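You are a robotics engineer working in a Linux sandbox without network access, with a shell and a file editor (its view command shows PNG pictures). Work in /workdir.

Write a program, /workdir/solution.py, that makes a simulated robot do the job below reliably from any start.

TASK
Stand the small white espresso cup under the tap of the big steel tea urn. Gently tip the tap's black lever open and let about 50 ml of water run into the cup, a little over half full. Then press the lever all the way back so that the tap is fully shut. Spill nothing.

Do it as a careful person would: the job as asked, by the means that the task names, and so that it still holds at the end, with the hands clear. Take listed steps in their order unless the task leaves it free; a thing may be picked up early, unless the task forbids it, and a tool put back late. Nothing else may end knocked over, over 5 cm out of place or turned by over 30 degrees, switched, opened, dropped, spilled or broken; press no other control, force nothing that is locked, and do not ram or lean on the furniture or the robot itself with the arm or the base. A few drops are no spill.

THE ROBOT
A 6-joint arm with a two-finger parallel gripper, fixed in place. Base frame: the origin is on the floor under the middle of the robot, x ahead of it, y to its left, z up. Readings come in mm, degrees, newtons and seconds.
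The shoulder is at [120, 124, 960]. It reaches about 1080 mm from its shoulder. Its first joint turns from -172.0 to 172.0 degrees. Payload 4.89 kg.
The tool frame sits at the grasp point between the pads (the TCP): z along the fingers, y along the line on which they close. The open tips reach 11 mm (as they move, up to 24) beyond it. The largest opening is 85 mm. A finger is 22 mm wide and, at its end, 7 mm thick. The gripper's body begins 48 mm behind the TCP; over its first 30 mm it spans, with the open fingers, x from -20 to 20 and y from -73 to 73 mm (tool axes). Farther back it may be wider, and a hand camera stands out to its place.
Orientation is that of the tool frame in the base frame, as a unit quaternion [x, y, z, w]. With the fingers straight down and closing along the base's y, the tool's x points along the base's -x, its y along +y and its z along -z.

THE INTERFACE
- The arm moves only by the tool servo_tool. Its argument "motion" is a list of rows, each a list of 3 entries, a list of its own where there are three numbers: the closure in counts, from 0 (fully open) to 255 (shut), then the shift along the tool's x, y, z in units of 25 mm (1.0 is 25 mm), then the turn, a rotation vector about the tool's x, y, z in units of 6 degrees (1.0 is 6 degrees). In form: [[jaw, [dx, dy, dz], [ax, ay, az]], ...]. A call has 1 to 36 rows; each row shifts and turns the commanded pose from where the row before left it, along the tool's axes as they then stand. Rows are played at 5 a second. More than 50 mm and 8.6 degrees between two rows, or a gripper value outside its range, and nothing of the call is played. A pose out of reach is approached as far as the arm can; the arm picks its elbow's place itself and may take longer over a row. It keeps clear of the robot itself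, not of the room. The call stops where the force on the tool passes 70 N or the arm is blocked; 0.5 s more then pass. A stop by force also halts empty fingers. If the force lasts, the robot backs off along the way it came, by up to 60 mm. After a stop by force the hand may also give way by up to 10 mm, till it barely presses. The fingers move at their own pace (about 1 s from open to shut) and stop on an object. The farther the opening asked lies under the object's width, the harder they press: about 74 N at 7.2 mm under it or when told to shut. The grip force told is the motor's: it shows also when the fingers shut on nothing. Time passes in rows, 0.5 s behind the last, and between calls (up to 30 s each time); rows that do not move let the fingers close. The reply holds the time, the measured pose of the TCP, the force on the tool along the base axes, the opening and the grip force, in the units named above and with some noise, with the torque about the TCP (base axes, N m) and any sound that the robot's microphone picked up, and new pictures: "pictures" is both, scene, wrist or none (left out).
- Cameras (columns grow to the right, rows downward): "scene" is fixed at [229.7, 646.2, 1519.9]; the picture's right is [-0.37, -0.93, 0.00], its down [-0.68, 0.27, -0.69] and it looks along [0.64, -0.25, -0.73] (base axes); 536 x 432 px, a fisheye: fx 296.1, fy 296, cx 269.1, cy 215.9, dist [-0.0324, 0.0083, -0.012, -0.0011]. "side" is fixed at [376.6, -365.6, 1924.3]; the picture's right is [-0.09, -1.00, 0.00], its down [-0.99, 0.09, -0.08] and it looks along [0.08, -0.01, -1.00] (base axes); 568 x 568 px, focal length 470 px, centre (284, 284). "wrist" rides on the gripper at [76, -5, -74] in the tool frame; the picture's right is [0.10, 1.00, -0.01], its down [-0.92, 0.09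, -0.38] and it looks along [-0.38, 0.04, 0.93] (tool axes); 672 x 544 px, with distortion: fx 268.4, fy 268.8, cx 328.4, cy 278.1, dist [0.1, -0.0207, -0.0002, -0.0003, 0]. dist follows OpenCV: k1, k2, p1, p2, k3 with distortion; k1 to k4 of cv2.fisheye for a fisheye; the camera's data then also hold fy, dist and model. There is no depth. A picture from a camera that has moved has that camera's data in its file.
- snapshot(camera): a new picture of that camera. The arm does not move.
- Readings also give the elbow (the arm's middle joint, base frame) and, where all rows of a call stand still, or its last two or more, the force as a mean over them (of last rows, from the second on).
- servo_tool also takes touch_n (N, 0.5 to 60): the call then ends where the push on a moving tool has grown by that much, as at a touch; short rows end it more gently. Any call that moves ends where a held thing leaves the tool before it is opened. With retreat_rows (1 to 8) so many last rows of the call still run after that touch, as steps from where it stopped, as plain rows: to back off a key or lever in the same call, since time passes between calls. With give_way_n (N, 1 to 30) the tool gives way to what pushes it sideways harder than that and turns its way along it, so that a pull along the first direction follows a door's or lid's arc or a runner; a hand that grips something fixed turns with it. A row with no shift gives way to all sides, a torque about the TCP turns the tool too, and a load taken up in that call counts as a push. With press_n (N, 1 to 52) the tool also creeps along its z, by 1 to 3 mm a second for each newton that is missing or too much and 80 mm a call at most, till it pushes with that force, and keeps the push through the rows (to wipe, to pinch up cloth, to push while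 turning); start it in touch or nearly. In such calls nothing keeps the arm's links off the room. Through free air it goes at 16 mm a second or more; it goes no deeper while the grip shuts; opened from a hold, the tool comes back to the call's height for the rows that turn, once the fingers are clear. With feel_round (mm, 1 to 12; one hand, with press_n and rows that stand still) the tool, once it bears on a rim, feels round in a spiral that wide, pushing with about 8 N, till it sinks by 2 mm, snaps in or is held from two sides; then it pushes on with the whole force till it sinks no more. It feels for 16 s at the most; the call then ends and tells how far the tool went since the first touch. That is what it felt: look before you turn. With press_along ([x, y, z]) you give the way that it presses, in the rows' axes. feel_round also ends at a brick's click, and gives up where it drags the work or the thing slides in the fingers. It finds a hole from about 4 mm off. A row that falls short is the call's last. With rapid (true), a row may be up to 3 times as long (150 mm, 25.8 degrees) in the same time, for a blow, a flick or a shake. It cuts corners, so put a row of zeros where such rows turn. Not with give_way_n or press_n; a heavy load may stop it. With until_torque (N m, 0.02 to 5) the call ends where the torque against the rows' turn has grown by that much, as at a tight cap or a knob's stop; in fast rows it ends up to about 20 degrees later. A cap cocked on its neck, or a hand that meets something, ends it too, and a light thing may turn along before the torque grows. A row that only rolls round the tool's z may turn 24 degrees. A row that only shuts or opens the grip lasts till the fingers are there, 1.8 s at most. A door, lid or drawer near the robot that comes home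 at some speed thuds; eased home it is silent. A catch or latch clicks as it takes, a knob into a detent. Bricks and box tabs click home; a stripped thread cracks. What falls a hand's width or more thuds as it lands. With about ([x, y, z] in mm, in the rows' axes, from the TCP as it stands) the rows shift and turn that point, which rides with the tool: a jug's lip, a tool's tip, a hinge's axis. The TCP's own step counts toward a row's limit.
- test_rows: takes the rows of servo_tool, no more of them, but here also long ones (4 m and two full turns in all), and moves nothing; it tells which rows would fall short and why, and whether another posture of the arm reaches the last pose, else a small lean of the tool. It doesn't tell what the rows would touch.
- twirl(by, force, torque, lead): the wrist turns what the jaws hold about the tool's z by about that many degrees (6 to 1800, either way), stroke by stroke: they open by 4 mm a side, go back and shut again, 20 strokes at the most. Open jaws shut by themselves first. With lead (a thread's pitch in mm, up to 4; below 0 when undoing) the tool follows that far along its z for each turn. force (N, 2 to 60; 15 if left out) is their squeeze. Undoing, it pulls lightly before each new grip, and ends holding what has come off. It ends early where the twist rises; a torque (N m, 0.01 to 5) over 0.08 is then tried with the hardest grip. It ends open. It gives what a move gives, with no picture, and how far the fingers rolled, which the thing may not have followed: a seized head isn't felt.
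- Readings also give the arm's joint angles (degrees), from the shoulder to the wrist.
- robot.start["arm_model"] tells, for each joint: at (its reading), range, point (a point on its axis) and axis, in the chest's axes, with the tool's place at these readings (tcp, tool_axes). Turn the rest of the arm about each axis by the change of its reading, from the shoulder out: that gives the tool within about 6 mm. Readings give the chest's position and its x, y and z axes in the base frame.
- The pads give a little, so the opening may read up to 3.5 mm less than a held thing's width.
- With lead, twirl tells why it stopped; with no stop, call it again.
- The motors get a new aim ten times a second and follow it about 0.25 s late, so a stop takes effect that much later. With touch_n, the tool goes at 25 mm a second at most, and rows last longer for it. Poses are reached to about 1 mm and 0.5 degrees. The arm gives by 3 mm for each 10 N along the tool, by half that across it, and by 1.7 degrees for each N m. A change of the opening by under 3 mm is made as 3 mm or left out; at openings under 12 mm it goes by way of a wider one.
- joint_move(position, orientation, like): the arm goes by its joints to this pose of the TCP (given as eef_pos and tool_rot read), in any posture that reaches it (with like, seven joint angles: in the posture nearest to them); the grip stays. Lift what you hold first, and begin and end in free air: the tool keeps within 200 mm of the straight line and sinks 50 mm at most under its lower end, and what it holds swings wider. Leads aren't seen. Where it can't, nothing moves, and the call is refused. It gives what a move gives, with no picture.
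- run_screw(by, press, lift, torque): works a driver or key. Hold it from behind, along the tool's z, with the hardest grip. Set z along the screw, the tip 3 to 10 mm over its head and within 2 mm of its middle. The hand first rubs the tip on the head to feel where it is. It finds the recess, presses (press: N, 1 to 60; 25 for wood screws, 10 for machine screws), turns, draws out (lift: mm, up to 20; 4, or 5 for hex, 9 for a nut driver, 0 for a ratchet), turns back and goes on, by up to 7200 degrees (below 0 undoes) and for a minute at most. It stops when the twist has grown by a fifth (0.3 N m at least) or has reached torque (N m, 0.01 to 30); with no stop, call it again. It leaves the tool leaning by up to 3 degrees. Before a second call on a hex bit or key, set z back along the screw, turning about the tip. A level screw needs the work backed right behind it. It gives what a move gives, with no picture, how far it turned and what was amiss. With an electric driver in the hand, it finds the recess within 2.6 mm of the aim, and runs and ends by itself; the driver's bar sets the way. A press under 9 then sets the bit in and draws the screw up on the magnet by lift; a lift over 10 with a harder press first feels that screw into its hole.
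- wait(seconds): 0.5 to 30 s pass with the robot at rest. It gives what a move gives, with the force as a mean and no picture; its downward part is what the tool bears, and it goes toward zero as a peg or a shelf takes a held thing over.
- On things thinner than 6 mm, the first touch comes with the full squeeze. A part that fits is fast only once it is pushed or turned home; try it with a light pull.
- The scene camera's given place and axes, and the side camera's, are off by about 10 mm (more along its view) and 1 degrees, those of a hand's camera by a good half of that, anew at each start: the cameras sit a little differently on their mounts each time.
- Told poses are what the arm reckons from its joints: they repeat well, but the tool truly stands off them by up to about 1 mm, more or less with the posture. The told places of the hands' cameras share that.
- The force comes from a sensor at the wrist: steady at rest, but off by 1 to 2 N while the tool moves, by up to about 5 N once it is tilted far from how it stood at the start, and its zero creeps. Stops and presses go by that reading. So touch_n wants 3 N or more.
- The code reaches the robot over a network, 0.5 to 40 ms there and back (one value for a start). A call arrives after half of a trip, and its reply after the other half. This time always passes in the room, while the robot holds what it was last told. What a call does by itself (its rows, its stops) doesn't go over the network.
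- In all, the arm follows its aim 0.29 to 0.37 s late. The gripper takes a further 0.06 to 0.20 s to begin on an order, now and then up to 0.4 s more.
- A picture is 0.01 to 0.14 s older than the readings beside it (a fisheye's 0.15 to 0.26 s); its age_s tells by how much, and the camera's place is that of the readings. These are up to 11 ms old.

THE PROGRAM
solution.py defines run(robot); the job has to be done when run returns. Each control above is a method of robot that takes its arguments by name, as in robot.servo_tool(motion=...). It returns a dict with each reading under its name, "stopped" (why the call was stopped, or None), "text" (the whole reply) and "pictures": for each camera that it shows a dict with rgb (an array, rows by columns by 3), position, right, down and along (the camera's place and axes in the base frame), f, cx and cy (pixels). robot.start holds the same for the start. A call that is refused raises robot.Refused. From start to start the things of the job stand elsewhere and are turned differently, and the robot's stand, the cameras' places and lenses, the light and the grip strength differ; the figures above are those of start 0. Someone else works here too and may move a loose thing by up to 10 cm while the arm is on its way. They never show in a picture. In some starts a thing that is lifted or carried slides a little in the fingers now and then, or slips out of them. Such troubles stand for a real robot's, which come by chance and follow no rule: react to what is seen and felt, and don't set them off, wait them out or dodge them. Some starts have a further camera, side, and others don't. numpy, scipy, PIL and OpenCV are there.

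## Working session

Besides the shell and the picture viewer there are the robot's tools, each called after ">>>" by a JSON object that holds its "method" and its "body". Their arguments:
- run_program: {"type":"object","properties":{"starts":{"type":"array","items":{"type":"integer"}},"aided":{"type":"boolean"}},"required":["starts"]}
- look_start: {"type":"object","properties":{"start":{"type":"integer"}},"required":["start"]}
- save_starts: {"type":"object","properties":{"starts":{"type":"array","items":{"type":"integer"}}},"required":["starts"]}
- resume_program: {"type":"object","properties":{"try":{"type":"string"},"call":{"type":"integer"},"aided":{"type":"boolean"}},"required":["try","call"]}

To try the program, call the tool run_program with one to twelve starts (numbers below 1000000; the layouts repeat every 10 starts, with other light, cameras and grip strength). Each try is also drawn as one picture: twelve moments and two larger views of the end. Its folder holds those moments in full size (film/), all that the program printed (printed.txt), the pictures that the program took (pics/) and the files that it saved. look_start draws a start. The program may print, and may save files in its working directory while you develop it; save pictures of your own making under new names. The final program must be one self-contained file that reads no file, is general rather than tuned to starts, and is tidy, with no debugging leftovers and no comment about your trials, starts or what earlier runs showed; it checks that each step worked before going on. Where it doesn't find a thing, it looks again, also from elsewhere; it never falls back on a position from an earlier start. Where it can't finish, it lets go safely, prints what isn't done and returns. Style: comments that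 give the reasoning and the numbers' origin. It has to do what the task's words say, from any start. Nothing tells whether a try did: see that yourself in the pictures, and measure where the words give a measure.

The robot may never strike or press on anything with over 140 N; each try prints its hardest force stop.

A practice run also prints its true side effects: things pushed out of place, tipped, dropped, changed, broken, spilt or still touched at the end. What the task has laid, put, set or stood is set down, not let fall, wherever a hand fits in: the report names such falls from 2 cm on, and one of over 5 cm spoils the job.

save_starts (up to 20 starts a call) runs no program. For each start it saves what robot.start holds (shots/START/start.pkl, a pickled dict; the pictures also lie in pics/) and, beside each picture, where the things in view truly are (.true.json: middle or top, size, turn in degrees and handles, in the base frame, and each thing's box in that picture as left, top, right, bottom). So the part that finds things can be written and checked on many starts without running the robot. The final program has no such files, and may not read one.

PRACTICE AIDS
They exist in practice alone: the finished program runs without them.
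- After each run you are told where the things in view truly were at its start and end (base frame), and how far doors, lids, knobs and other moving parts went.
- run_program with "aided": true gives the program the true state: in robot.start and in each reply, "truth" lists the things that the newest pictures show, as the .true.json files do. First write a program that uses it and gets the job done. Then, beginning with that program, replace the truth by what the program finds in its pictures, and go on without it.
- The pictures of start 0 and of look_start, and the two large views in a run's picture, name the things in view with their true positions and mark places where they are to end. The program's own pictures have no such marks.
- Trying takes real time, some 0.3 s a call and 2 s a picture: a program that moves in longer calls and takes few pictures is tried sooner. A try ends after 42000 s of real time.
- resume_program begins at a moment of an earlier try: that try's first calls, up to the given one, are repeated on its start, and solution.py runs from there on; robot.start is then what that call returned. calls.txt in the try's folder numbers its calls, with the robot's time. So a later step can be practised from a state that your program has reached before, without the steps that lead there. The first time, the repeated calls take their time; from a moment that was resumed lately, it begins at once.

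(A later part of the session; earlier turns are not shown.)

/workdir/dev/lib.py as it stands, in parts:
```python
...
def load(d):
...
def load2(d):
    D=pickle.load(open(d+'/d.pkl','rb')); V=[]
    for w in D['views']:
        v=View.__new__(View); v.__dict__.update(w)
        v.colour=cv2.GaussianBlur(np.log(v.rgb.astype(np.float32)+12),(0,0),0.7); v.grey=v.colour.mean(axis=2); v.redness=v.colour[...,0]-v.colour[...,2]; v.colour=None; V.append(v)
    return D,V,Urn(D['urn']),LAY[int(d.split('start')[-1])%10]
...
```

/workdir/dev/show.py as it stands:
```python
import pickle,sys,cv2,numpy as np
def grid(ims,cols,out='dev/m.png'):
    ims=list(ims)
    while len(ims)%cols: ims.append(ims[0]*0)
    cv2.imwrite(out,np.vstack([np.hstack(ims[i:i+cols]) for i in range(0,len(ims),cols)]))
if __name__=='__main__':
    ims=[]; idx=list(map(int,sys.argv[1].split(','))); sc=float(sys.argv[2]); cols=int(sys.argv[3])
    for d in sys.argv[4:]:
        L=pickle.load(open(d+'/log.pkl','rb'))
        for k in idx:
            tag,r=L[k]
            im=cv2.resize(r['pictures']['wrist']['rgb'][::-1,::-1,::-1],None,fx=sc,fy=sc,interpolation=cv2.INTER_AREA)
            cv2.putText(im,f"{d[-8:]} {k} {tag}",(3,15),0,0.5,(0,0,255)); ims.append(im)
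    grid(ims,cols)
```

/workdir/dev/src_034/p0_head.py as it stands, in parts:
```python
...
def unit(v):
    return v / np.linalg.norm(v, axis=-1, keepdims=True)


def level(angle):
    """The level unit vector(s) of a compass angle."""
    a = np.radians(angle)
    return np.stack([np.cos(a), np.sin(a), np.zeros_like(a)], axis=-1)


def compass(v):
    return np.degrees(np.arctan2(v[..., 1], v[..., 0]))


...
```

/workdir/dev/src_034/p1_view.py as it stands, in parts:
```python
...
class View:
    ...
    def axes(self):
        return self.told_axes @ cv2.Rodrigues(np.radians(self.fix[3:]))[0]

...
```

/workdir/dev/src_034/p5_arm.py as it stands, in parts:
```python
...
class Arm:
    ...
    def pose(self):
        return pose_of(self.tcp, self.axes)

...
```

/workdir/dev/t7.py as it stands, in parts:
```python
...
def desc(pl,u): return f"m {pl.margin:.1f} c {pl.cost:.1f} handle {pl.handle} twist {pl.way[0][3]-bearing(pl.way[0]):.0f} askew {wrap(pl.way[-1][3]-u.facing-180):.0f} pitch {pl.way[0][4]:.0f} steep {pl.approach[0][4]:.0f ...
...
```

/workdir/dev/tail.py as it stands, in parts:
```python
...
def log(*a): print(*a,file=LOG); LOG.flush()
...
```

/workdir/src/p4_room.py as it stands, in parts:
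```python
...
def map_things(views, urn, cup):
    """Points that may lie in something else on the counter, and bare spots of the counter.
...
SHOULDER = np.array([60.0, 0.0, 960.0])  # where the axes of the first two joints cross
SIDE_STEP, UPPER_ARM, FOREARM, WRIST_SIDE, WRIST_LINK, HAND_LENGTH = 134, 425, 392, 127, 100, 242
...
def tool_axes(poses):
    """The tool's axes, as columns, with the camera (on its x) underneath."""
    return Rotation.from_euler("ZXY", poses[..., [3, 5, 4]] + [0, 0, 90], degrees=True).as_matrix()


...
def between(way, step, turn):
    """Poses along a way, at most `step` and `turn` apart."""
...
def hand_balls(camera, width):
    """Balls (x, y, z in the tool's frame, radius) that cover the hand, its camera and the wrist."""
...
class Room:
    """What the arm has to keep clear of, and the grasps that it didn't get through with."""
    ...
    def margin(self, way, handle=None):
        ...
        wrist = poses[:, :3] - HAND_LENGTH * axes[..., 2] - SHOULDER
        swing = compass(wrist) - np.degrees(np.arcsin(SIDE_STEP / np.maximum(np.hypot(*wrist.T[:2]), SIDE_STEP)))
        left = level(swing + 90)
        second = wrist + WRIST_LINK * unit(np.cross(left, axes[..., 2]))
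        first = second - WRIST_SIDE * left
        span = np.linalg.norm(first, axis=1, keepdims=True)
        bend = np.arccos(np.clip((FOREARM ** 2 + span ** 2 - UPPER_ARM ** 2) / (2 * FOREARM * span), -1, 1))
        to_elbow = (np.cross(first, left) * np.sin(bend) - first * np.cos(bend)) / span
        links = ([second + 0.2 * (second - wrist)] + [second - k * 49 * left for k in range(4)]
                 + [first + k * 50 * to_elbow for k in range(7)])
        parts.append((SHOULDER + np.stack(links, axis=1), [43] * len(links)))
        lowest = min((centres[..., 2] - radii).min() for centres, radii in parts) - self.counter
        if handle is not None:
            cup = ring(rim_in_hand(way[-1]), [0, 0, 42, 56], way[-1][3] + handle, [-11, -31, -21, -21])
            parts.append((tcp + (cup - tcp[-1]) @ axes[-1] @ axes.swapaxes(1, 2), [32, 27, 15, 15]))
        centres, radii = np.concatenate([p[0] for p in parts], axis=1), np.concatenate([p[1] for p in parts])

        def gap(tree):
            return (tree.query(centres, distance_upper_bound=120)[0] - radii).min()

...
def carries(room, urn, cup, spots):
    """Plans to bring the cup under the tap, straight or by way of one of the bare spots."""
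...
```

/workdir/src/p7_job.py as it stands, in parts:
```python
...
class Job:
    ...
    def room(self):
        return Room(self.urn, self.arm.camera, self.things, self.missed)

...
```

```bash
cd /workdir; for s in 21 26 28; do echo == $s; sed -n '/LAID/,$p' runs/036_start$s/log.txt | grep "LAID\|find_cup\|test" | cut -c1-230 | head -8; done; for s in 20 22 23 25 29; do echo == $s;  sed -n '/LAID/,$p' runs/036_start$s/log.txt | grep "LAID\|find_cup\|begin_plan\|stopped\|touch" | sed 's/array//g; s/  */ /g' | cut -c1-215; done
```

```text
== 21
LAID toward -44.800477863190025 rel 1.56771013972633 [ 462.7 -422.4  977.6]
== 262.7 v30 find_cup None [ 455.  -412.9  935.7] w 1.01 h 237.0 lean 80 s 1.25 off 327.1
== 26
LAID toward 138.94052665245306 rel 138.90822063773294 [636.1   0.3 962.1]
== 292.2 v36 find_cup None [633.4   2.3 921.3] w 0.98 h 66.0 lean 80 s 1.02 off 105.0
== 28
== 20
LAID toward -166.37074876246763 rel -118.10395928933235 [ 525.5 -521.8 953.3]
== 199.0 v27 find_cup None [ 527.3 -508.1 938.9] w 0.98 h 8.321669578552246 lean 16.091355323791504 s 2.14 off 163.3
== 223.7 v27 begin_plan plan m 1.5 c 5.6 handle 145.0 appr [ 529.9 -504.8 1014.9 -137.7 80. -9.1] way [([ 529.9, -504.8, 951.9, -137.7, 43.8, -9.1]), ([ 475.5, -604.2, 952.9, -78. , 57. , 0. ]), ([ 485.9, -653.1, 95
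106 244.3 20 stopped in row 4: the force on the tool changed by as much as was asked; the commanded pos [485.4, -652.6, 952.3] [-1.5, -0.4, -0.2] 60.9 25.1 [([495.0, -640.0, 910.0], 65.0, 2, [881.0, 940.0]), 0.0]
== 265.2 v33 find_cup None [ 485.3 -658.1 937.2] w 0.99 h 66.0 lean 0 s 2.83 off 9.3
== 22
LAID toward 77.26457631449921 rel 115.91669834333663 [ 675.1 -491.9 943.8]
== 254.7 v30 find_cup None [ 674.5 -489.2 903.9] w 0.98 h 7.5 lean 80 s 0.94 off 279.9
== 273.3 v30 begin_plan plan m 1.4 c 12.4 handle -50.0 appr [ 672. -492.6 988. 75.5 125.2 -21.6] way [([ 672. , -492.6, 948.9, 75.5, 125.2, -21.6]), ([ 496.6, -630.1, 941.9, -115.3, 46. , 0. ]), ([ 475.3, -675.3, 94
118 304.9 31 stopped in row 14: the force on the tool changed by as much as was asked; the commanded po [476.0, -675.7, 926.9] [-2.2, -1.8, 0.5] 59.5 22.9 [([457.0, -686.0, 901.0], -164.0, 2, [873.0, 930.0]), 0.0]
== 325.9 v33 find_cup None [ 473.8 -680.1 928.6] w 0.99 h -166.0 lean 0 s 2.91 off 3.0
== 23
LAID toward 166.45588410509396 rel -150.01722448597786 [ 435.6 -356.7 990.8]
== 254.6 v30 find_cup None [ 449. -359.9 948.6] w 1.03 h 87.0 lean 80 s 1.24 off 266.9
== 275.0 v30 begin_plan plan m 7.1 c 7.0 handle 124.0 appr [ 452.1 -362.5 1032.8 -23.9 80. 15.8] way [([ 452.1, -362.5, 992.4, -23.9, 50.4, 15.8]), ([ 453.6, -357.9, 985.2, 23. , 130. , 0. ])] 
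116 298.1 30 stopped in row 13: the force on the tool changed by as much as was asked; the commanded po [453.7, -358.1, 971.6] [-0.1, 0.8, 0.3] 61.6 39.1 [([433.0, -353.0, 946.0], 151.0, 4, [913.0, 978.0]), 0.0]
== 319.6 v33 find_cup None [ 452.5 -362.2 973.2] w 1.03 h 152.0 lean 0 s 2.77 off 263.3
== 339.5 v33 begin_plan plan m 6.7 c 0.8 handle -180.0 appr [ 448.1 -359.9 1050.2 -28. 80. 0. ] way [([ 448.1, -359.9, 987.2, -28. , 46. , 0. ]), ([ 529. , -553. , 987.2, -64.1, 46. , 0. ]), ([ 550.8, -597.9, 987.2,
140 363.9 20 stopped in row 4: the force on the tool changed by as much as was asked; the commanded pos [551.6, -597.7, 988.0] [1.5, 0.5, 0.2] 62.0 38.6 [([546.0, -591.0, 944.0], 115.0, 17, [900.0, 987.0]), 0.0]
== 385.2 v39 find_cup None [ 552.9 -600.8 975.2] w 1.03 h 113.076416015625 lean 17.907958984375 s 2.90 off 4.4
== 418.0 v39 begin_plan plan m 4.4 c 3.6 handle -180.0 appr [ 551.2 -597.2 1050.9 -67.3 36.2 -2.7] way [([ 551.2, -597.2, 987.9, -67.3, 36.2, -2.7]), ([ 519.6, -556.3, 989.2, -54.1, 52. , 0. ]), ([ 548.9, -596.8, 98
162 434.1 20 stopped in row 4: the force on the tool changed by as much as was asked; the commanded pos [548.7, -596.8, 989.0] [1.7, 0.9, 0.1] 62.0 47.0 [([541.0, -589.0, 944.0], 126.0, 11, [905.0, 983.0]), 0.0]
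== 455.7 v43 find_cup None [ 545.9 -595.3 975. ] w 1.03 h 123.92236328125 lean 18.43017578125 s 2.81 off 13.1
== 492.3 v43 begin_plan plan m 4.6 c 4.1 handle -168.0 appr [ 544.7 -591.4 1050.8 -67.5 36.6 4.4] way [([ 544.7, -591.4, 987.8, -67.5, 36.6, 4.4]), ([ 519.6, -556.3, 989. , -54.1, 52. , 0. ]), ([ 548.9, -596.8, 989.
184 510.7 20 stopped in row 16: the force on the tool changed by as much as was asked; the commanded po [549.5, -597.9, 970.1] [1.7, 0.3, 0.2] 63.2 52.8 [([536.0, -590.0, 946.0], 141.0, 2, [916.0, 976.0]), 0.0]
== 532.7 v47 find_cup None [ 552.5 -601. 974.3] w 1.05 h 142.0 lean 0 s 3.13 off 4.4
== 25
== 29
LAID toward -50.373241297070024 rel 5.122792834076137 [ 350.1 -422.1 965.7]
== 369.9 v38 find_cup None [ 353.3 -424. 926. ] w 1.02 h 385.5 lean 80 s 1.43 off 290.5
== 385.7 v38 begin_plan plan m 8.5 c 14.3 handle 58.0 appr [ 349.8 -422.1 1010.2 -44. 117.7 13.8] way [([ 349.8, -422.1, 970.2, -44. , 117.7, 13.8]), ([ 349.1, -421.3, 962.9, -32.5, 38. , -0. ])] 
159 404.8 29 stopped in row 11: the force on the tool changed by as much as was asked; the commanded po [349.8, -421.1, 949.2] [-0.9, 0.0, 2.2] 60.8 26.8 [([372.0, -416.0, 925.0], 23.0, 2, [895.0, 954.0]), 0.0]
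== 423.1 v41 find_cup None [ 353.1 -423.7 949.3] w 1.00 h 22.0 lean 0 s 2.63 off 290.8
== 441.7 v41 begin_plan plan m 1.2 c 5.3 handle 145.0 appr [ 355.8 -419.5 1026.3 -123. 80. 0. ] way [([ 355.8, -419.5, 963.3, -123. , 57. , 0. ]), ([ 353.1, -664. , 963.3, -88.4, 57. , 0. ]), ([ 331.8, -662.4, 963.3
183 472.8 19 stopped in row 17: the arm was blocked (forearm on something outside); the commanded pose [357.4, -702.7, 966.5] [-0.3, 0.0, 0.8] 61.2 31.3 [([360.0, -689.0, 944.0], 92.0, 2, [914.0, 973.0]), 0.0]
== 487.7 v47 find_cup None [ 362.1 -699.3 948. ] w 0.99 h 103.556884765625 lean 25.7445068359375 s 2.14 off 16.6
== 522.6 v47 begin_plan plan m 0.3 c 17.2 handle -124.0 appr [ 406.2 -652.2 1024.4 -131.4 48.4 13.5] way [([ 365.7, -696.5, 961.4, -131.4, 48.4, 13.5]), ([ 362.1, -664. , 962. , -131.4, 57. , 0. ]), ([ 331.8, -662.4
== 538.3 v51 find_cup None [ 362. -698.2 949.7] w 1.00 h 95.357421875 lean 20.142578125 s 2.01 off 17.6
== 579.5 v51 begin_plan plan m -1.0 c 13.1 handle -134.0 appr [ 404.5 -649.8 1025.9 -129.5 46.6 12.2] way [([ 365.4, -695.3, 962.9, -129.5, 46.6, 12.2]), ([ 362. , -664. , 963.7, -129.5, 57. , 0. ]), ([ 331.8, -662.
223 603.8 20 stopped in row 19: the arm was blocked (forearm on something outside); the commanded pose [361.7, -705.3, 956.0] [-0.8, -0.3, 0.8] 61.2 36.3 [([345.0, -707.0, 936.0], 171.0, 4, [906.0, 966.0]), 0.0]
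== 619.3 v55 find_cup None [ 368.2 -713.9 948.7] w 1.02 h 168.0 lean 0 s 3.02 off 1.5
```

```bash
cd /workdir && sed -n '/441.7 v41 begin_plan/,/487.7/p' runs/036_start29/log.txt | grep -v snap | sed 's/array//g; s/  */ /g' | cut -c1-330 | head -14; sed -n '/579.5 v51 begin_plan/,/619.3/p' runs/036_start29/log.txt | grep -v snap | sed 's/array//g; s/  */ /g' | cut -c1-330 | head -12; ls runs/036_start29/film; grep -l "blocked" runs/0[23]*/log.txt
```

```text
== 441.7 v41 begin_plan plan m 1.2 c 5.3 handle 145.0 appr [ 355.8 -419.5 1026.3 -123. 80. 0. ] way [([ 355.8, -419.5, 963.3, -123. , 57. , 0. ]), ([ 353.1, -664. , 963.3, -88.4, 57. , 0. ]), ([ 331.8, -662.4, 963.3, -53.7, 57. , 0. ]), ([ 361.4, -702.8, 963.3, -53.7, 57. , 0. ])] 
== 441.7 v42 cup_has_stayed True 
175 445.1 13 [355.9, -419.1, 970.6] [0.3, -0.4, 0.5] 85.2 0.0 [([371.0, -416.0, 924.0], 23.0, 0, [896.0, 952.0]), 0.0]
== 445.1 v43 cup_has_stayed True 
177 447.0 6 [355.8, -419.3, 945.9] [-0.6, -0.3, 0.6] 85.2 0.1 [([371.0, -416.0, 924.0], 23.0, 0, [896.0, 952.0]), 0.0]
== 447.0 v44 cup_has_stayed True 
179 449.6 9 [355.9, -419.1, 946.2] [0.2, 0.5, 0.7] 85.2 0.1 [([371.0, -416.0, 924.0], 23.0, 0, [896.0, 952.0]), 0.0]
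180 451.8 5 [355.9, -419.0, 946.5] [0.2, 0.4, 1.6] 61.2 31.1 [([370.0, -416.0, 924.0], 23.0, 0, [896.0, 952.0]), 0.0]
== 451.8 v44 grip_cup True 
181 464.7 36 [336.5, -662.6, 962.1] [0.2, -0.1, 0.3] 61.2 31.3 [([341.0, -649.0, 939.0], 83.0, 0, [911.0, 967.0]), 0.0]
182 468.1 10 [361.0, -702.5, 962.8] [-0.3, 0.4, 0.4] 61.2 31.2 [([363.0, -688.0, 940.0], 93.0, 0, [912.0, 968.0]), 0.0]
183 472.8 19 stopped in row 17: the arm was blocked (forearm on something outside); the commanded pose [357.4, -702.7, 966.5] [-0.3, 0.0, 0.8] 61.2 31.3 [([360.0, -689.0, 944.0], 92.0, 2, [914.0, 973.0]), 0.0]
184 474.6 4 [357.4, -702.7, 966.6] [-0.2, 0.1, 1.7] 85.2 0.0 
185 478.2 15 [334.7, -670.0, 1024.1] [-0.4, 0.3, 1.9] 85.2 0.1 [([361.0, -687.0, 922.0], 93.0, 16, [882.0, 963.0]), 0.0]
== 579.5 v51 begin_plan plan m -1.0 c 13.1 handle -134.0 appr [ 404.5 -649.8 1025.9 -129.5 46.6 12.2] way [([ 365.4, -695.3, 962.9, -129.5, 46.6, 12.2]), ([ 362. , -664. , 963.7, -129.5, 57. , 0. ]), ([ 331.8, -662.4, 963.7, -53.7, 57. , 0. ]), ([ 361.4, -702.8, 963.7, -53.7, 57. , 0. ])] 
== 579.5 v52 cup_has_stayed True 
217 583.6 16 [377.5, -682.0, 970.0] [0.4, 0.7, 1.1] 85.2 0.0 [([361.0, -687.0, 922.0], 93.0, 16, [882.0, 963.0]), 0.0]
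== 583.6 v52 cup_has_stayed True 
218 585.8 8 [365.7, -695.3, 945.9] [0.0, 0.8, 1.5] 85.2 0.0 [([361.0, -687.0, 922.0], 93.0, 16, [882.0, 963.0]), 0.0]
== 585.8 v52 cup_has_stayed True 
219 586.8 2 [365.0, -696.2, 945.7] [0.6, 1.0, 1.4] 85.2 0.1 [([361.0, -687.0, 922.0], 93.0, 16, [882.0, 963.0]), 0.0]
220 589.1 5 [364.9, -696.1, 945.8] [0.4, 1.1, 1.5] 61.2 36.0 [([361.0, -687.0, 922.0], 93.0, 16, [882.0, 963.0]), 0.0]
== 589.1 v52 grip_cup True 
221 597.5 36 [341.8, -675.8, 963.4] [-0.3, 0.2, 0.5] 61.2 35.8 [([326.0, -677.0, 943.0], 170.0, 2, [915.0, 972.0]), 0.0]
222 599.6 5 [361.1, -702.9, 963.6] [-0.7, 0.7, 0.4] 61.2 35.6 [([345.0, -704.0, 944.0], 170.0, 2, [915.0, 972.0]), 0.0]
223 603.8 20 stopped in row 19: the arm was blocked (forearm on something outside); the commanded pose [361.7, -705.3, 956.0] [-0.8, -0.3, 0.8] 61.2 36.3 [([345.0, -707.0, 936.0], 171.0, 4, [906.0, 966.0]), 0.0]
00_0s.png
01_35s.png
02_62s.png
03_89s.png
04_123s.png
05_156s.png
06_217s.png
07_263s.png
08_333s.png
09_434s.png
10_535s.png
11_659s.png
runs/036_start29/log.txt
```

```bash
cd /workdir && cat > dev/t42.py <<'E'
from lib import *
D,V,u,T=load2('runs/036_start29')
for (n,_),t in T['all'].items():
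    if 'teapot' in n: print(t)
cup=SimpleNamespace(rim=np.array([353.1,-423.7,949.3]),handle=22,lean=0,toward=0)
P,spots=map_things(V[:41],u,cup); room=Room(u,D['camera'],P); print(u.counter)
near=P[np.linalg.norm(P[:,:2]-[171,-556],axis=1)<120]
for z in range(90,151,10):
    q=near[np.abs(near[:,2]-u.counter-z)<1]; print(z,len(q),q[:,:2].min(0) if len(q) else '',q[:,:2].max(0) if len(q) else '')
def links(pose):
    poses=pose[None]; axes=tool_axes(poses)
    wrist = poses[:, :3] - HAND_LENGTH * axes[..., 2] - SHOULDER
    swing = compass(wrist) - np.degrees(np.arcsin(SIDE_STEP / np.maximum(np.hypot(*wrist.T[:2]), SIDE_STEP)))
    left = level(swing + 90)
    second = wrist + WRIST_LINK * unit(np.cross(left, axes[..., 2]))
    first = second - WRIST_SIDE * left
    span = np.linalg.norm(first, axis=1, keepdims=True)
    bend = np.arccos(np.clip((FOREARM ** 2 + span ** 2 - UPPER_ARM ** 2) / (2 * FOREARM * span), -1, 1))
    to_elbow = (np.cross(first, left) * np.sin(bend) - first * np.cos(bend)) / span
    L = ([wrist,second + 0.2 * (second - wrist)] + [second - k * 49 * left for k in range(4)] + [first + k * 50 * to_elbow for k in range(9)])
    return SHOULDER+np.concatenate(L)
for z in (963,950):
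    L=links(np.array([361.4,-702.8,z,-53.7,57,0])); print(np.c_[L,room.things.query(L)[0],np.linalg.norm(L-[171,-556,1040],axis=1)].round())
E
timeout 200 python dev/t42.py; python - <<'E'
import json,glob
fs=sorted(glob.glob('/workdir/runs/036_start29/pics/*_wrist.json'))
print(len(fs)); print(json.load(open(fs[-1])).keys())
E
```

```text
{'name': 'teapot lid', 'centre': [171.0, -556.0, 1025.0], 'size': [86.0, 86.0, 40.0], 'yaw': -154.0, 'tilt': 0, 'foot_top_z': [1005.0, 1045.0], 'handles': [[171.0, -556.0, 1041.0]]}
{'name': 'teapot', 'centre': [174.0, -554.0, 955.0], 'size': [253.0, 140.0, 119.0], 'yaw': -154.0, 'tilt': 0, 'foot_top_z': [896.0, 1015.0], 'handles': [[65.0, -607.0, 964.0]]}
{'name': 'teapot lid', 'centre': [123.0, -889.0, 1025.0], 'size': [86.0, 86.0, 40.0], 'yaw': -179.0, 'tilt': 0, 'foot_top_z': [1005.0, 1045.0], 'handles': [[123.0, -889.0, 1041.0]]}
{'name': 'teapot', 'centre': [126.0, -889.0, 955.0], 'size': [253.0, 140.0, 119.0], 'yaw': -179.0, 'tilt': 0, 'foot_top_z': [896.0, 1015.0], 'handles': [[5.0, -891.0, 964.0]]}
894.9124174586616
90 206 [  73.1  -634.04] [ 273.1  -474.04]
100 188 [  83.1  -624.04] [ 273.1  -464.04]
110 157 [  93.1  -604.04] [ 283.1  -454.04]
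120 133 [  83.1  -594.04] [ 273.1  -444.04]
130 110 [ 103.1  -584.04] [ 253.1  -444.04]
140 88 [  53.1  -574.04] [ 233.1  -444.04]
150 84 [  53.1  -574.04] [ 243.1  -444.04]
[[ 283. -597. 1166.  142.  174.]
 [ 268. -494. 1106.   73.  133.]
 [ 271. -511. 1116.   87.  133.]
 [ 222. -518. 1116.   72.   99.]
 [ 174. -525. 1116.   71.   82.]
 [ 125. -532. 1116.   73.   92.]
 [ 145. -529. 1116.   71.   85.]
 [ 139. -488. 1144.   99.  128.]
 [ 132. -447. 1171.  129.  175.]
 [ 126. -405. 1198.  163.  223.]
 [ 119. -364. 1226.  203.  272.]
 [ 113. -323. 1253.  233.  321.]
 [ 106. -281. 1280.  263.  371.]
 [ 100. -240. 1308.  299.  420.]
 [  93. -199. 1335.  339.  470.]]
[[ 283. -597. 1153.  131.  164.]
 [ 268. -494. 1093.   62.  127.]
 [ 271. -511. 1103.   76.  126.]
 [ 222. -518. 1103.   59.   90.]
 [ 174. -525. 1103.   58.   70.]
 [ 125. -532. 1103.   61.   82.]
 [ 145. -529. 1103.   59.   73.]
 [ 139. -489. 1132.   87.  118.]
 [ 132. -448. 1160.  118.  166.]
 [ 126. -408. 1189.  153.  215.]
 [ 120. -367. 1217.  194.  264.]
 [ 113. -327. 1246.  226.  314.]
 [ 107. -286. 1274.  257.  363.]
 [ 100. -245. 1303.  293.  413.]
 [  94. -205. 1332.  333.  463.]]
141
dict_keys(['position', 'right', 'down', 'along', 'f', 'cx', 'cy', 'fy', 'dist', 'model', 'age_s'])
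```

View /workdir/runs/036_start29/film/10_535s.png

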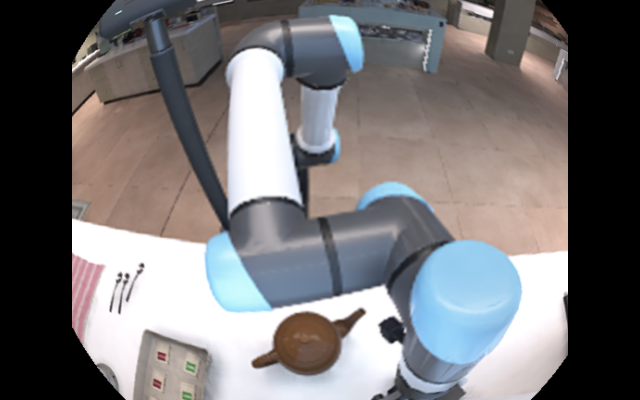

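```bash
cd /workdir && ls runs/036_start29/pics | tail -4; cat > solution.py <<'E'
import numpy as np, json
from scipy.spatial.transform import Rotation
def run(robot):
    def show(r):
        print(r['eef_pos'],r['ft_force'],(r['stopped'] or '')[:100],[(t['name'],t['centre']) for t in r.get('truth',[]) if 'teapot' in t['name'] and t['centre'][1]>-700], [v for k,v in r.items() if 'joint' in k or 'elbow' in k])
    jaw=round(255*(1-53.4/85))
    r=robot.servo_tool(motion=[[jaw,[0,0,0],[0,0,0]]],pictures='both'); show(r)
    for i in range(9):
        A=Rotation.from_quat(r['tool_rot']).as_matrix()
        r=robot.servo_tool(motion=[[jaw,(np.array([0,0,-1.1])@A/25).tolist(),[0,0,0]]]*2,pictures='scene'); show(r)
E
```

```text
276_wrist.json
276_wrist.png
277_wrist.json
277_wrist.png
```

>>> {"method": "resume_program", "body": {"try": "036_start29", "call": 182, "aided": true}}

```text
start 29: the program ran to its end; ended at 478 s after 10 calls; force stops 0; side effects: teapot lid is still touched; picture: runs/037_start29/film.png
truly, at the start (base frame, mm): espresso cup middle [290.0, -399.0, 924.0], turned 28.0 degrees; teapot lid middle [171.0, -556.0, 1025.0], turned -154.0 degrees; teapot middle [174.0, -554.0, 955.0], turned -154.0 degrees; tea bag middle [-109.0, -626.0, 904.0]; tea bag middle [-117.0, -705.0, 904.0]; tea bag middle [-198.0, -616.0, 904.0]; tea box middle [-162.0, -700.0, 916.0], turned 174.0 degrees; tea bag middle [-207.0, -695.0, 904.0]; tea bag middle [-126.0, -785.0, 904.0]; teapot lid middle [123.0, -889.0, 1025.0], turned -179.0 degrees; tea urn tap lever middle [369.0, -714.0, 1069.0], turned to 0.0 degrees (shut 0.0, open 60.0)
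truly, at the end (base frame, mm): espresso cup middle [364.0, -691.0, 933.0], turned 93.0 degrees; tea urn heat dial middle [446.0, -716.0, 947.0], turned to 180.0 degrees (shut 180.0, open 0.0); tea urn tap lever middle [369.0, -714.0, 1069.0], turned to 0.0 degrees (shut 0.0, open 60.0); tea urn middle [446.0, -819.0, 1092.0], turned -144.0 degrees; teapot middle [174.0, -554.0, 955.0], turned -154.0 degrees; teapot lid middle [171.0, -556.0, 1025.0], turned -154.0 degrees; teapot middle [126.0, -889.0, 955.0], turned -179.0 degrees; teapot lid middle [123.0, -889.0, 1025.0], turned -179.0 degrees; urn lid middle [461.0, -840.0, 1303.0], turned -144.0 degrees; saucer middle [687.0, -897.0, 950.0], turned 40.0 degrees; saucer middle [687.0, -897.0, 939.0], turned 40.0 degrees; saucer middle [687.0, -897.0, 928.0], turned 40.0 degrees; saucer middle [687.0, -897.0, 917.0], turned 40.0 degrees; saucer middle [687.0, -897.0, 906.0], turned 40.0 degrees
truly, parts that move: tea urn tap lever turns from 0 (shut) to 60 (open) degrees: 0 at the start, 0 to 0 on the way, 0 at the end; tea urn heat dial turns from 180 (shut) to 0 (open) degrees: 180 at the start, 180 to 180 on the way, 180 at the end
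[360.9, -702.5, 963.1] [0.1, 0.4, 0.4]  [('teapot', [174.0, -554.0, 955.0]), ('teapot lid', [171.0, -556.0, 1025.0])] [[-81.7, 29.2, 0.0, 94.2, 153.4, 75.2, -23.9], [97.1, -204.0, 1331.2], [200.0, -150.0]]
[360.9, -702.6, 960.7] [-0.2, 0.2, 1.1]  [('teapot', [174.0, -554.0, 955.0]), ('teapot lid', [171.0, -556.0, 1025.0])] [[-81.7, 29.4, 0.0, 94.2, 153.7, 75.2, -23.9], [97.0, -204.9, 1330.1], [200.0, -150.0]]
[361.0, -702.7, 959.1] [-0.1, 0.0, 1.0]  [('teapot', [174.0, -554.0, 955.0]), ('teapot lid', [171.0, -556.0, 1025.0])] [[-81.7, 29.5, 0.0, 94.3, 153.9, 75.2, -23.9], [97.1, -206.0, 1329.9], [200.0, -150.0]]
[361.1, -703.0, 956.3] [-0.3, -0.2, 0.6]  [('teapot', [174.0, -554.0, 955.0]), ('teapot lid', [171.0, -556.0, 1025.0])] [[-81.7, 29.8, 0.0, 94.4, 154.2, 75.2, -23.9], [98.2, -208.0, 1329.0], [200.0, -150.0]]
[361.3, -702.9, 954.6] [-0.1, -0.3, 0.6]  [('teapot', [174.0, -554.0, 955.0]), ('teapot lid', [171.0, -556.0, 1025.0])] [[-81.7, 29.9, 0.0, 94.5, 154.4, 75.2, -23.9], [98.0, -209.1, 1327.9], [200.0, -150.0]]
[361.1, -703.4, 954.0] [-0.3, 0.0, 0.7]  [('teapot', [174.0, -554.0, 955.0]), ('teapot lid', [171.0, -556.0, 1025.0])] [[-81.7, 30.0, 0.0, 94.5, 154.7, 75.2, -23.9], [98.0, -209.1, 1327.9], [200.0, -150.0]]
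[361.0, -703.1, 954.3] [-0.2, 0.3, 0.6]  [('teapot', [174.0, -554.0, 955.0]), ('teapot lid', [171.0, -556.0, 1025.0])] [[-81.7, 30.0, 0.0, 94.6, 155.0, 75.2, -23.9], [98.0, -209.1, 1327.9], [200.0, -150.0]]
[361.3, -703.9, 954.7] [-0.2, 0.7, 0.7]  [('teapot', [174.0, -554.0, 955.0]), ('teapot lid', [171.0, -556.0, 1025.0])] [[-81.7, 30.1, 0.0, 94.6, 155.2, 75.1, -24.0], [98.1, -210.1, 1328.0], [200.0, -150.0]]
[361.4, -704.4, 955.6] [-0.4, 0.5, 1.0]  [('teapot', [174.0, -554.0, 955.0]), ('teapot lid', [171.0, -556.0, 1025.0])] [[-81.6, 30.1, 0.0, 94.6, 155.5, 75.2, -23.9], [98.1, -210.1, 1328.0], [200.0, -150.0]]
[361.5, -705.0, 956.6] [-0.5, 0.3, 1.0]  [('teapot', [174.0, -554.0, 955.0]), ('teapot lid', [171.0, -556.0, 1025.0])] [[-81.6, 30.2, 0.0, 94.6, 155.8, 75.2, -23.9], [97.9, -209.9, 1326.9], [200.0, -150.0]]
```

```bash
cd /workdir; sed -n '/603.8 20 stopped/,$p' runs/036_start29/log.txt | grep -v snap | cut -c1-70 | head -14; sed -i 's/range(9)/range(0)/' solution.py
```

```text
223 603.8 20 stopped in row 19: the arm was blocked (forearm on someth
224 605.7 4  [361.5, -705.4, 954.7] [-0.5, 0.1, 1.4] 84.8 0.0 
225 609.5 16  [338.5, -673.3, 1012.5] [-0.6, 0.1, 1.4] 84.8 0.1 [([349
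== 609.5 v52 let_go None 
227 614.2 20  [367.2, -671.1, 1100.5] [-0.3, -0.2, 1.0] 84.8 0.0 [([34
230 616.7 9  [334.1, -689.3, 1100.8] [-0.1, 0.0, 0.7] 84.8 0.2 [([349.
233 619.3 9  [319.6, -724.4, 1101.0] [-0.6, -0.5, 1.1] 84.8 0.1 [([349
== 619.3 v55 examine_cup namespace(rim=array([ 368.2, -713.9,  948.7])
== 619.3 v55 find_cup None [ 368.2 -713.9  948.7] w 1.02 h 168.0 lean 
== 619.3 v55 stand_cup None 
236 647.2 36  [316.1, -568.4, 1187.2] [-0.2, -0.4, 0.5] 84.8 0.1 [([34
237 655.0 36  [313.8, -412.8, 1274.3] [-0.2, -0.4, 0.6] 84.8 0.0 [([34
238 658.9 16  [312.9, -348.3, 1309.8] [0.1, -0.5, 0.7] 84.8 0.1 [([349
== 658.9 v55 stand_clear None 
```

>>> {"method": "resume_program", "body": {"try": "036_start29", "call": 222, "aided": true}}

```text
start 29: the program ran to its end; ended at 600 s after 1 calls; force stops 0; side effects: none; picture: runs/038_start29/film.png
truly, at the start (base frame, mm): espresso cup middle [290.0, -399.0, 924.0], turned 28.0 degrees; teapot lid middle [171.0, -556.0, 1025.0], turned -154.0 degrees; teapot middle [174.0, -554.0, 955.0], turned -154.0 degrees; tea bag middle [-109.0, -626.0, 904.0]; tea bag middle [-117.0, -705.0, 904.0]; tea bag middle [-198.0, -616.0, 904.0]; tea box middle [-162.0, -700.0, 916.0], turned 174.0 degrees; tea bag middle [-207.0, -695.0, 904.0]; tea bag middle [-126.0, -785.0, 904.0]; teapot lid middle [123.0, -889.0, 1025.0], turned -179.0 degrees; tea urn tap lever middle [369.0, -714.0, 1069.0], turned to 0.0 degrees (shut 0.0, open 60.0)
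truly, at the end (base frame, mm): espresso cup middle [345.0, -704.0, 944.0], turned 170.0 degrees; tea urn heat dial middle [446.0, -716.0, 947.0], turned to 180.0 degrees (shut 180.0, open 0.0); tea urn tap lever middle [369.0, -714.0, 1069.0], turned to 0.0 degrees (shut 0.0, open 60.0); tea urn middle [446.0, -819.0, 1092.0], turned -144.0 degrees; teapot middle [155.0, -566.0, 955.0], turned -152.0 degrees; teapot lid middle [151.0, -570.0, 1025.0], turned -152.0 degrees; teapot middle [126.0, -889.0, 955.0], turned -179.0 degrees; teapot lid middle [123.0, -889.0, 1025.0], turned -179.0 degrees; urn lid middle [461.0, -840.0, 1303.0], turned -144.0 degrees; saucer middle [687.0, -897.0, 950.0], turned 40.0 degrees; saucer middle [687.0, -897.0, 939.0], turned 40.0 degrees; saucer middle [687.0, -897.0, 928.0], turned 40.0 degrees; saucer middle [687.0, -897.0, 917.0], turned 40.0 degrees; saucer middle [687.0, -897.0, 906.0], turned 40.0 degrees
truly, parts that move: tea urn tap lever turns from 0 (shut) to 60 (open) degrees: 0 at the start, 0 to 0 on the way, 0 at the end; tea urn heat dial turns from 180 (shut) to 0 (open) degrees: 180 at the start, 180 to 180 on the way, 180 at the end
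[361.1, -702.8, 963.8] [-0.7, 0.8, 0.3]  [('teapot', [155.0, -566.0, 955.0]), ('teapot lid', [151.0, -570.0, 1025.0])] [[-81.7, 29.2, 0.0, 93.8, 152.6, 75.0, -24.2], [97.1, -204.0, 1331.2], [200.0, -150.0]]
```

```bash
cd /workdir && sed -n '/^183 472/,/^217 /p' runs/036_start29/log.txt | grep -v "snap\|examine" | sed 's/array//g; s/  */ /g' | cut -c1-120; cat >> dev/t42.py <<'E'
print('-----')
for way in ([[355.8,-419.5,963.3,-123,57,0],[353.1,-664,963.3,-88.4,57,0],[331.8,-662.4,963.3,-53.7,57,0],[361.4,-702.8,963.3,-53.7,57,0]],
            [[365.4,-695.3,962.9,-129.5,46.6,12.2],[362,-664,963.7,-129.5,57,0],[331.8,-662.4,963.7,-53.7,57,0],[361.4,-702.8,963.7,-53.7,57,0]]):
    Ps=between(np.array(way),10,3); L=np.array([links(p) for p in Ps]); print(np.linalg.norm(L-[171,-556,1037],axis=2).min(0).round())
    B=hand_balls(D['camera'],61); H=Ps[:,None,:3]+B[:,:3]@tool_axes(Ps).swapaxes(1,2)
    print(' body',(np.linalg.norm(H-[171,-556,953],axis=2)-B[:,3]-68).min(0).round()[-6:],' spout',(np.linalg.norm(H-[280,-502,1005],axis=2)-B[:,3]-8).min(0).round()[-6:])
E
timeout 200 python dev/t42.py | sed -n '/-----/,$p'
```

```text
183 472.8 19 stopped in row 17: the arm was blocked (forearm on something outside); the commanded pose [357.4, -702.7, 9
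184 474.6 4 [357.4, -702.7, 966.6] [-0.2, 0.1, 1.7] 85.2 0.0 
185 478.2 15 [334.7, -670.0, 1024.1] [-0.4, 0.3, 1.9] 85.2 0.1 [([361.0, -687.0, 922.0], 93.0, 16, [882.0, 963.0]), 0.0]
== 478.2 v44 let_go None 
187 482.7 19 [378.3, -674.6, 1101.2] [0.1, 0.2, 0.7] 85.2 0.1 [([361.0, -687.0, 922.0], 93.0, 16, [882.0, 963.0]), 0.0]
190 485.2 9 [341.4, -679.8, 1101.6] [-0.4, 0.0, 0.7] 85.2 0.0 [([361.0, -687.0, 922.0], 93.0, 16, [882.0, 963.0]), 0.0]
193 487.7 9 [316.3, -706.9, 1100.1] [-0.2, 0.0, 0.6] 85.2 0.1 [([361.0, -687.0, 922.0], 93.0, 16, [882.0, 963.0]), 0.0]
== 487.7 v47 find_cup None [ 362.1 -699.3 948. ] w 0.99 h 103.556884765625 lean 25.7445068359375 s 2.14 off 16.6
197 514.8 36 [388.0, -664.2, 1164.4] [0.0, 0.7, 1.4] 85.2 0.1 [([361.0, -687.0, 922.0], 93.0, 16, [882.0, 963.0]), 0.0]
198 522.6 36 [407.2, -652.6, 1025.6] [-0.3, 0.9, 1.1] 85.2 0.1 [([361.0, -687.0, 922.0], 93.0, 16, [882.0, 963.0]), 0.0]
== 522.6 v47 begin_plan plan m 0.3 c 17.2 handle -124.0 appr [ 406.2 -652.2 1024.4 -131.4 48.4 13.5] way [([ 365.7, -696
== 522.6 v48 cup_has_stayed False 
200 524.1 3 [407.1, -652.6, 1025.7] [-0.3, 1.2, 0.9] 85.2 0.0 
201 527.8 15 [428.0, -610.3, 1076.4] [0.1, 0.6, 1.4] 85.2 0.1 [([361.0, -687.0, 922.0], 93.0, 16, [882.0, 963.0]), 0.0]
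== 527.8 v48 let_go None 
203 531.9 17 [394.8, -673.8, 1099.5] [0.4, 0.1, 0.4] 85.2 0.1 [([361.0, -687.0, 922.0], 93.0, 16, [882.0, 963.0]), 0.0]
206 535.0 12 [339.8, -672.1, 1100.6] [-0.1, -0.8, 0.5] 85.2 0.0 [([361.0, -687.0, 922.0], 93.0, 16, [882.0, 963.0]), 0.0
209 538.3 13 [309.5, -720.7, 1099.6] [-0.6, -0.1, 1.3] 85.2 0.0 [([361.0, -687.0, 922.0], 93.0, 16, [882.0, 963.0]), 0.0
== 538.3 v51 find_cup None [ 362. -698.2 949.7] w 1.00 h 95.357421875 lean 20.142578125 s 2.01 off 17.6
213 570.4 36 [375.5, -672.3, 1164.1] [-0.2, 0.9, 1.5] 85.2 0.1 [([361.0, -687.0, 922.0], 93.0, 16, [882.0, 963.0]), 0.0]
214 578.2 36 [404.4, -651.4, 1036.9] [0.6, 0.8, 1.3] 85.2 0.0 [([361.0, -687.0, 922.0], 93.0, 16, [882.0, 963.0]), 0.0]
215 579.5 3 [404.7, -649.5, 1026.4] [0.2, 1.4, 0.5] 85.2 0.1 [([361.0, -687.0, 922.0], 93.0, 16, [882.0, 963.0]), 0.0]
== 579.5 v51 begin_plan plan m -1.0 c 13.1 handle -134.0 appr [ 404.5 -649.8 1025.9 -129.5 46.6 12.2] way [([ 365.4, -69
== 579.5 v52 cup_has_stayed True 
217 583.6 16 [377.5, -682.0, 970.0] [0.4, 0.7, 1.1] 85.2 0.0 [([361.0, -687.0, 922.0], 93.0, 16, [882.0, 963.0]), 0.0]
-----
[153. 135. 135. 102.  85.  95.  88. 131. 177. 226. 274. 324. 373. 422. 472.]
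 body [128. 140. 145. 114.  13.  37.]  spout [72. 84. 96. 78. 25. 45.]
[154. 135. 135. 102.  86.  95.  88. 131. 176. 212. 253. 297. 342. 388. 436.]
 body [136. 140. 146. 114.  13.  37.]  spout [155. 155. 151. 125.  24.  44.]
```

```bash
cd /workdir && sed -i 's/jaw=round(255\*(1-53.4\/85))/jaw=0/' solution.py && grep jaw= solution.py
```

```text
    jaw=0
```

>>> {"method": "resume_program", "body": {"try": "036_start29", "call": 215, "aided": true}}

```text
start 29: the program ran to its end; ended at 580 s after 1 calls; force stops 0; side effects: none; picture: runs/039_start29/film.png
truly, at the start (base frame, mm): espresso cup middle [290.0, -399.0, 924.0], turned 28.0 degrees; teapot lid middle [171.0, -556.0, 1025.0], turned -154.0 degrees; teapot middle [174.0, -554.0, 955.0], turned -154.0 degrees; tea bag middle [-109.0, -626.0, 904.0]; tea bag middle [-117.0, -705.0, 904.0]; tea bag middle [-198.0, -616.0, 904.0]; tea box middle [-162.0, -700.0, 916.0], turned 174.0 degrees; tea bag middle [-207.0, -695.0, 904.0]; tea bag middle [-126.0, -785.0, 904.0]; teapot lid middle [123.0, -889.0, 1025.0], turned -179.0 degrees; tea urn tap lever middle [369.0, -714.0, 1069.0], turned to 0.0 degrees (shut 0.0, open 60.0)
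truly, at the end (base frame, mm): espresso cup middle [361.0, -687.0, 922.0], turned 93.0 degrees; tea urn tap lever middle [369.0, -714.0, 1069.0], turned to 0.0 degrees (shut 0.0, open 60.0); tea urn heat dial middle [446.0, -716.0, 947.0], turned to 180.0 degrees (shut 180.0, open 0.0); tea urn middle [446.0, -819.0, 1092.0], turned -144.0 degrees; teapot lid middle [174.0, -559.0, 1025.0], turned -154.0 degrees; teapot middle [174.0, -555.0, 955.0], turned -154.0 degrees; urn lid middle [461.0, -840.0, 1303.0], turned -144.0 degrees; teapot middle [126.0, -889.0, 955.0], turned -179.0 degrees; teapot lid middle [123.0, -889.0, 1025.0], turned -179.0 degrees; saucer middle [687.0, -897.0, 917.0], turned 40.0 degrees; saucer middle [687.0, -897.0, 906.0], turned 40.0 degrees
truly, parts that move: tea urn tap lever turns from 0 (shut) to 60 (open) degrees: 0 at the start, 0 to 0 on the way, 0 at the end; tea urn heat dial turns from 180 (shut) to 0 (open) degrees: 180 at the start, 180 to 180 on the way, 180 at the end
[404.4, -649.6, 1026.6] [0.2, 1.5, 0.5]  [('teapot lid', [174.0, -559.0, 1025.0]), ('teapot', [174.0, -555.0, 955.0])] [[-61.6, 28.8, 0.0, 89.1, 147.3, 125.5, 63.5], [164.1, -177.0, 1332.2], [110.0, -230.0]]
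```

```bash
cd /workdir && cat > dev/t43.py <<'E'
# first plan for real runs' views
from lib import *
from t7 import desc
import re
ds=sorted(glob.glob('runs/034*')+glob.glob('runs/033*')+glob.glob('runs/031_start4[1236]'),key=lambda d:d[-1])
for d in ds[int(sys.argv[1])::2]:
    if d.endswith('034_start69'): continue
    D,V,u,T=load2(d); m=re.search(r'v(\d+) find_cup \S+ \[([^\]]*)\] w \S+ h (\S+)',open(d+'/log.txt').read())
    cup=SimpleNamespace(rim=np.array(m[2].split(),float),handle=float(m[3]),lean=0,toward=0)
    P,spots=map_things(V[:int(m[1])],u,cup); room=Room(u,D['camera'],P); p=carries(room,u,cup,spots)
    print(d[5:],desc(p[0],u),flush=True)
E
run2(){ (timeout 280 python dev/t43.py 0 > /tmp/a0 2>&1 &  timeout 280 python dev/t43.py 1 > /tmp/a1 2>&1; wait); cat /tmp/a0 /tmp/a1 | sort -k1.11; }
run2 > /tmp/before
python - <<'E'
from dev.sub import sub
sub('src/p4_room.py',
("""        links = ([second + 0.2 * (second - wrist)] + [second - k * 49 * left for k in range(4)]
                 + [first + k * 50 * to_elbow for k in range(7)])
        parts.append((SHOULDER + np.stack(links, axis=1), [43] * len(links)))
""","""        housings = [second + 0.2 * (second - wrist)] + [second - k * 49 * left for k in range(4)]
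        forearm = [first + (50 * k - 10) * to_elbow for k in range(7)]
        parts.append((SHOULDER + np.stack(housings + forearm, axis=1), [46] * 5 + [64] + [55] * 6))
"""))
E
run2 > /tmp/after; paste -d'\n' /tmp/before /tmp/after | uniq
```

```text
033_start40 m 5.2 c 3.0 handle -180.0 twist -57 askew -30 pitch 52 steep 80 n 3
034_start60 m 5.9 c 2.9 handle -180.0 twist -55 askew -30 pitch 52 steep 80 n 3
034_start60 m 5.3 c 3.3 handle -180.0 twist -55 askew -40 pitch 52 steep 80 n 3
034_start61 m -1.1 c 4.4 handle -145.0 twist 55 askew -20 pitch 57 steep 80 n 3
031_start41 m -2.0 c 5.0 handle -145.0 twist 56 askew -50 pitch 46 steep 80 n 3
031_start41 m 0.0 c 4.8 handle -145.0 twist 56 askew -30 pitch 57 steep 80 n 3
034_start61 m -23.0 c 4.0 handle -145.0 twist 55 askew -10 pitch 57 steep 80 n 3
033_start51 m 4.4 c 9.3 handle -145.0 twist 56 askew -40 pitch 35 steep 80 n 3
033_start51 m -4.2 c 5.6 handle -145.0 twist 56 askew -50 pitch 57 steep 80 n 3
034_start62 m 4.1 c 7.2 handle -40.0 twist 33 askew -20 pitch 52 steep 80 n 3
033_start52 m 5.4 c 7.2 handle -40.0 twist 33 askew -20 pitch 52 steep 80 n 3
031_start42 m 5.5 c 7.2 handle -40.0 twist 33 askew -20 pitch 52 steep 80 n 3
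034_start63 m 6.6 c 3.9 handle 145.0 twist -64 askew -10 pitch 46 steep 80 n 3
031_start43 m 8.0 c 4.0 handle 145.0 twist -66 askew -10 pitch 46 steep 80 n 3
034_start44 m 6.1 c 3.3 handle 145.0 twist -62 askew 0 pitch 46 steep 80 n 3
033_start44 m 6.3 c 3.5 handle 145.0 twist -62 askew 0 pitch 52 steep 80 n 3
034_start44 m 6.3 c 3.9 handle 145.0 twist -62 askew -10 pitch 52 steep 80 n 3
033_start55 m 6.9 c 7.8 handle 40.0 twist -31 askew 40 pitch 46 steep 80 n 3
034_start65 m 8.0 c 7.8 handle 40.0 twist -33 askew 40 pitch 46 steep 80 n 3
034_start66 m 5.2 c 4.0 handle 145.0 twist -71 askew -0 pitch 52 steep 80 n 3
031_start46 m 7.7 c 3.9 handle 145.0 twist -73 askew 0 pitch 46 steep 80 n 3
033_start47 m 5.7 c 1.5 handle -180.0 twist -50 askew 0 pitch 52 steep 80 n 3
034_start67 m 5.7 c 1.5 handle -180.0 twist -50 askew 0 pitch 52 steep 80 n 3
034_start68 m 4.9 c 2.1 handle -180.0 twist -10 askew -40 pitch 52 steep 80 n 3
034_start68 m 2.1 c 2.1 handle -180.0 twist -10 askew -40 pitch 52 steep 80 n 3
033_start49 m 2.6 c 6.3 handle 145.0 twist -57 askew 50 pitch 52 steep 80 n 4
033_start39 m 5.3 c 5.8 handle 145.0 twist -55 askew 40 pitch 52 steep 80 n 4
033_start39 m 3.1 c 6.2 handle 145.0 twist -55 askew 50 pitch 52 steep 80 n 4
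```

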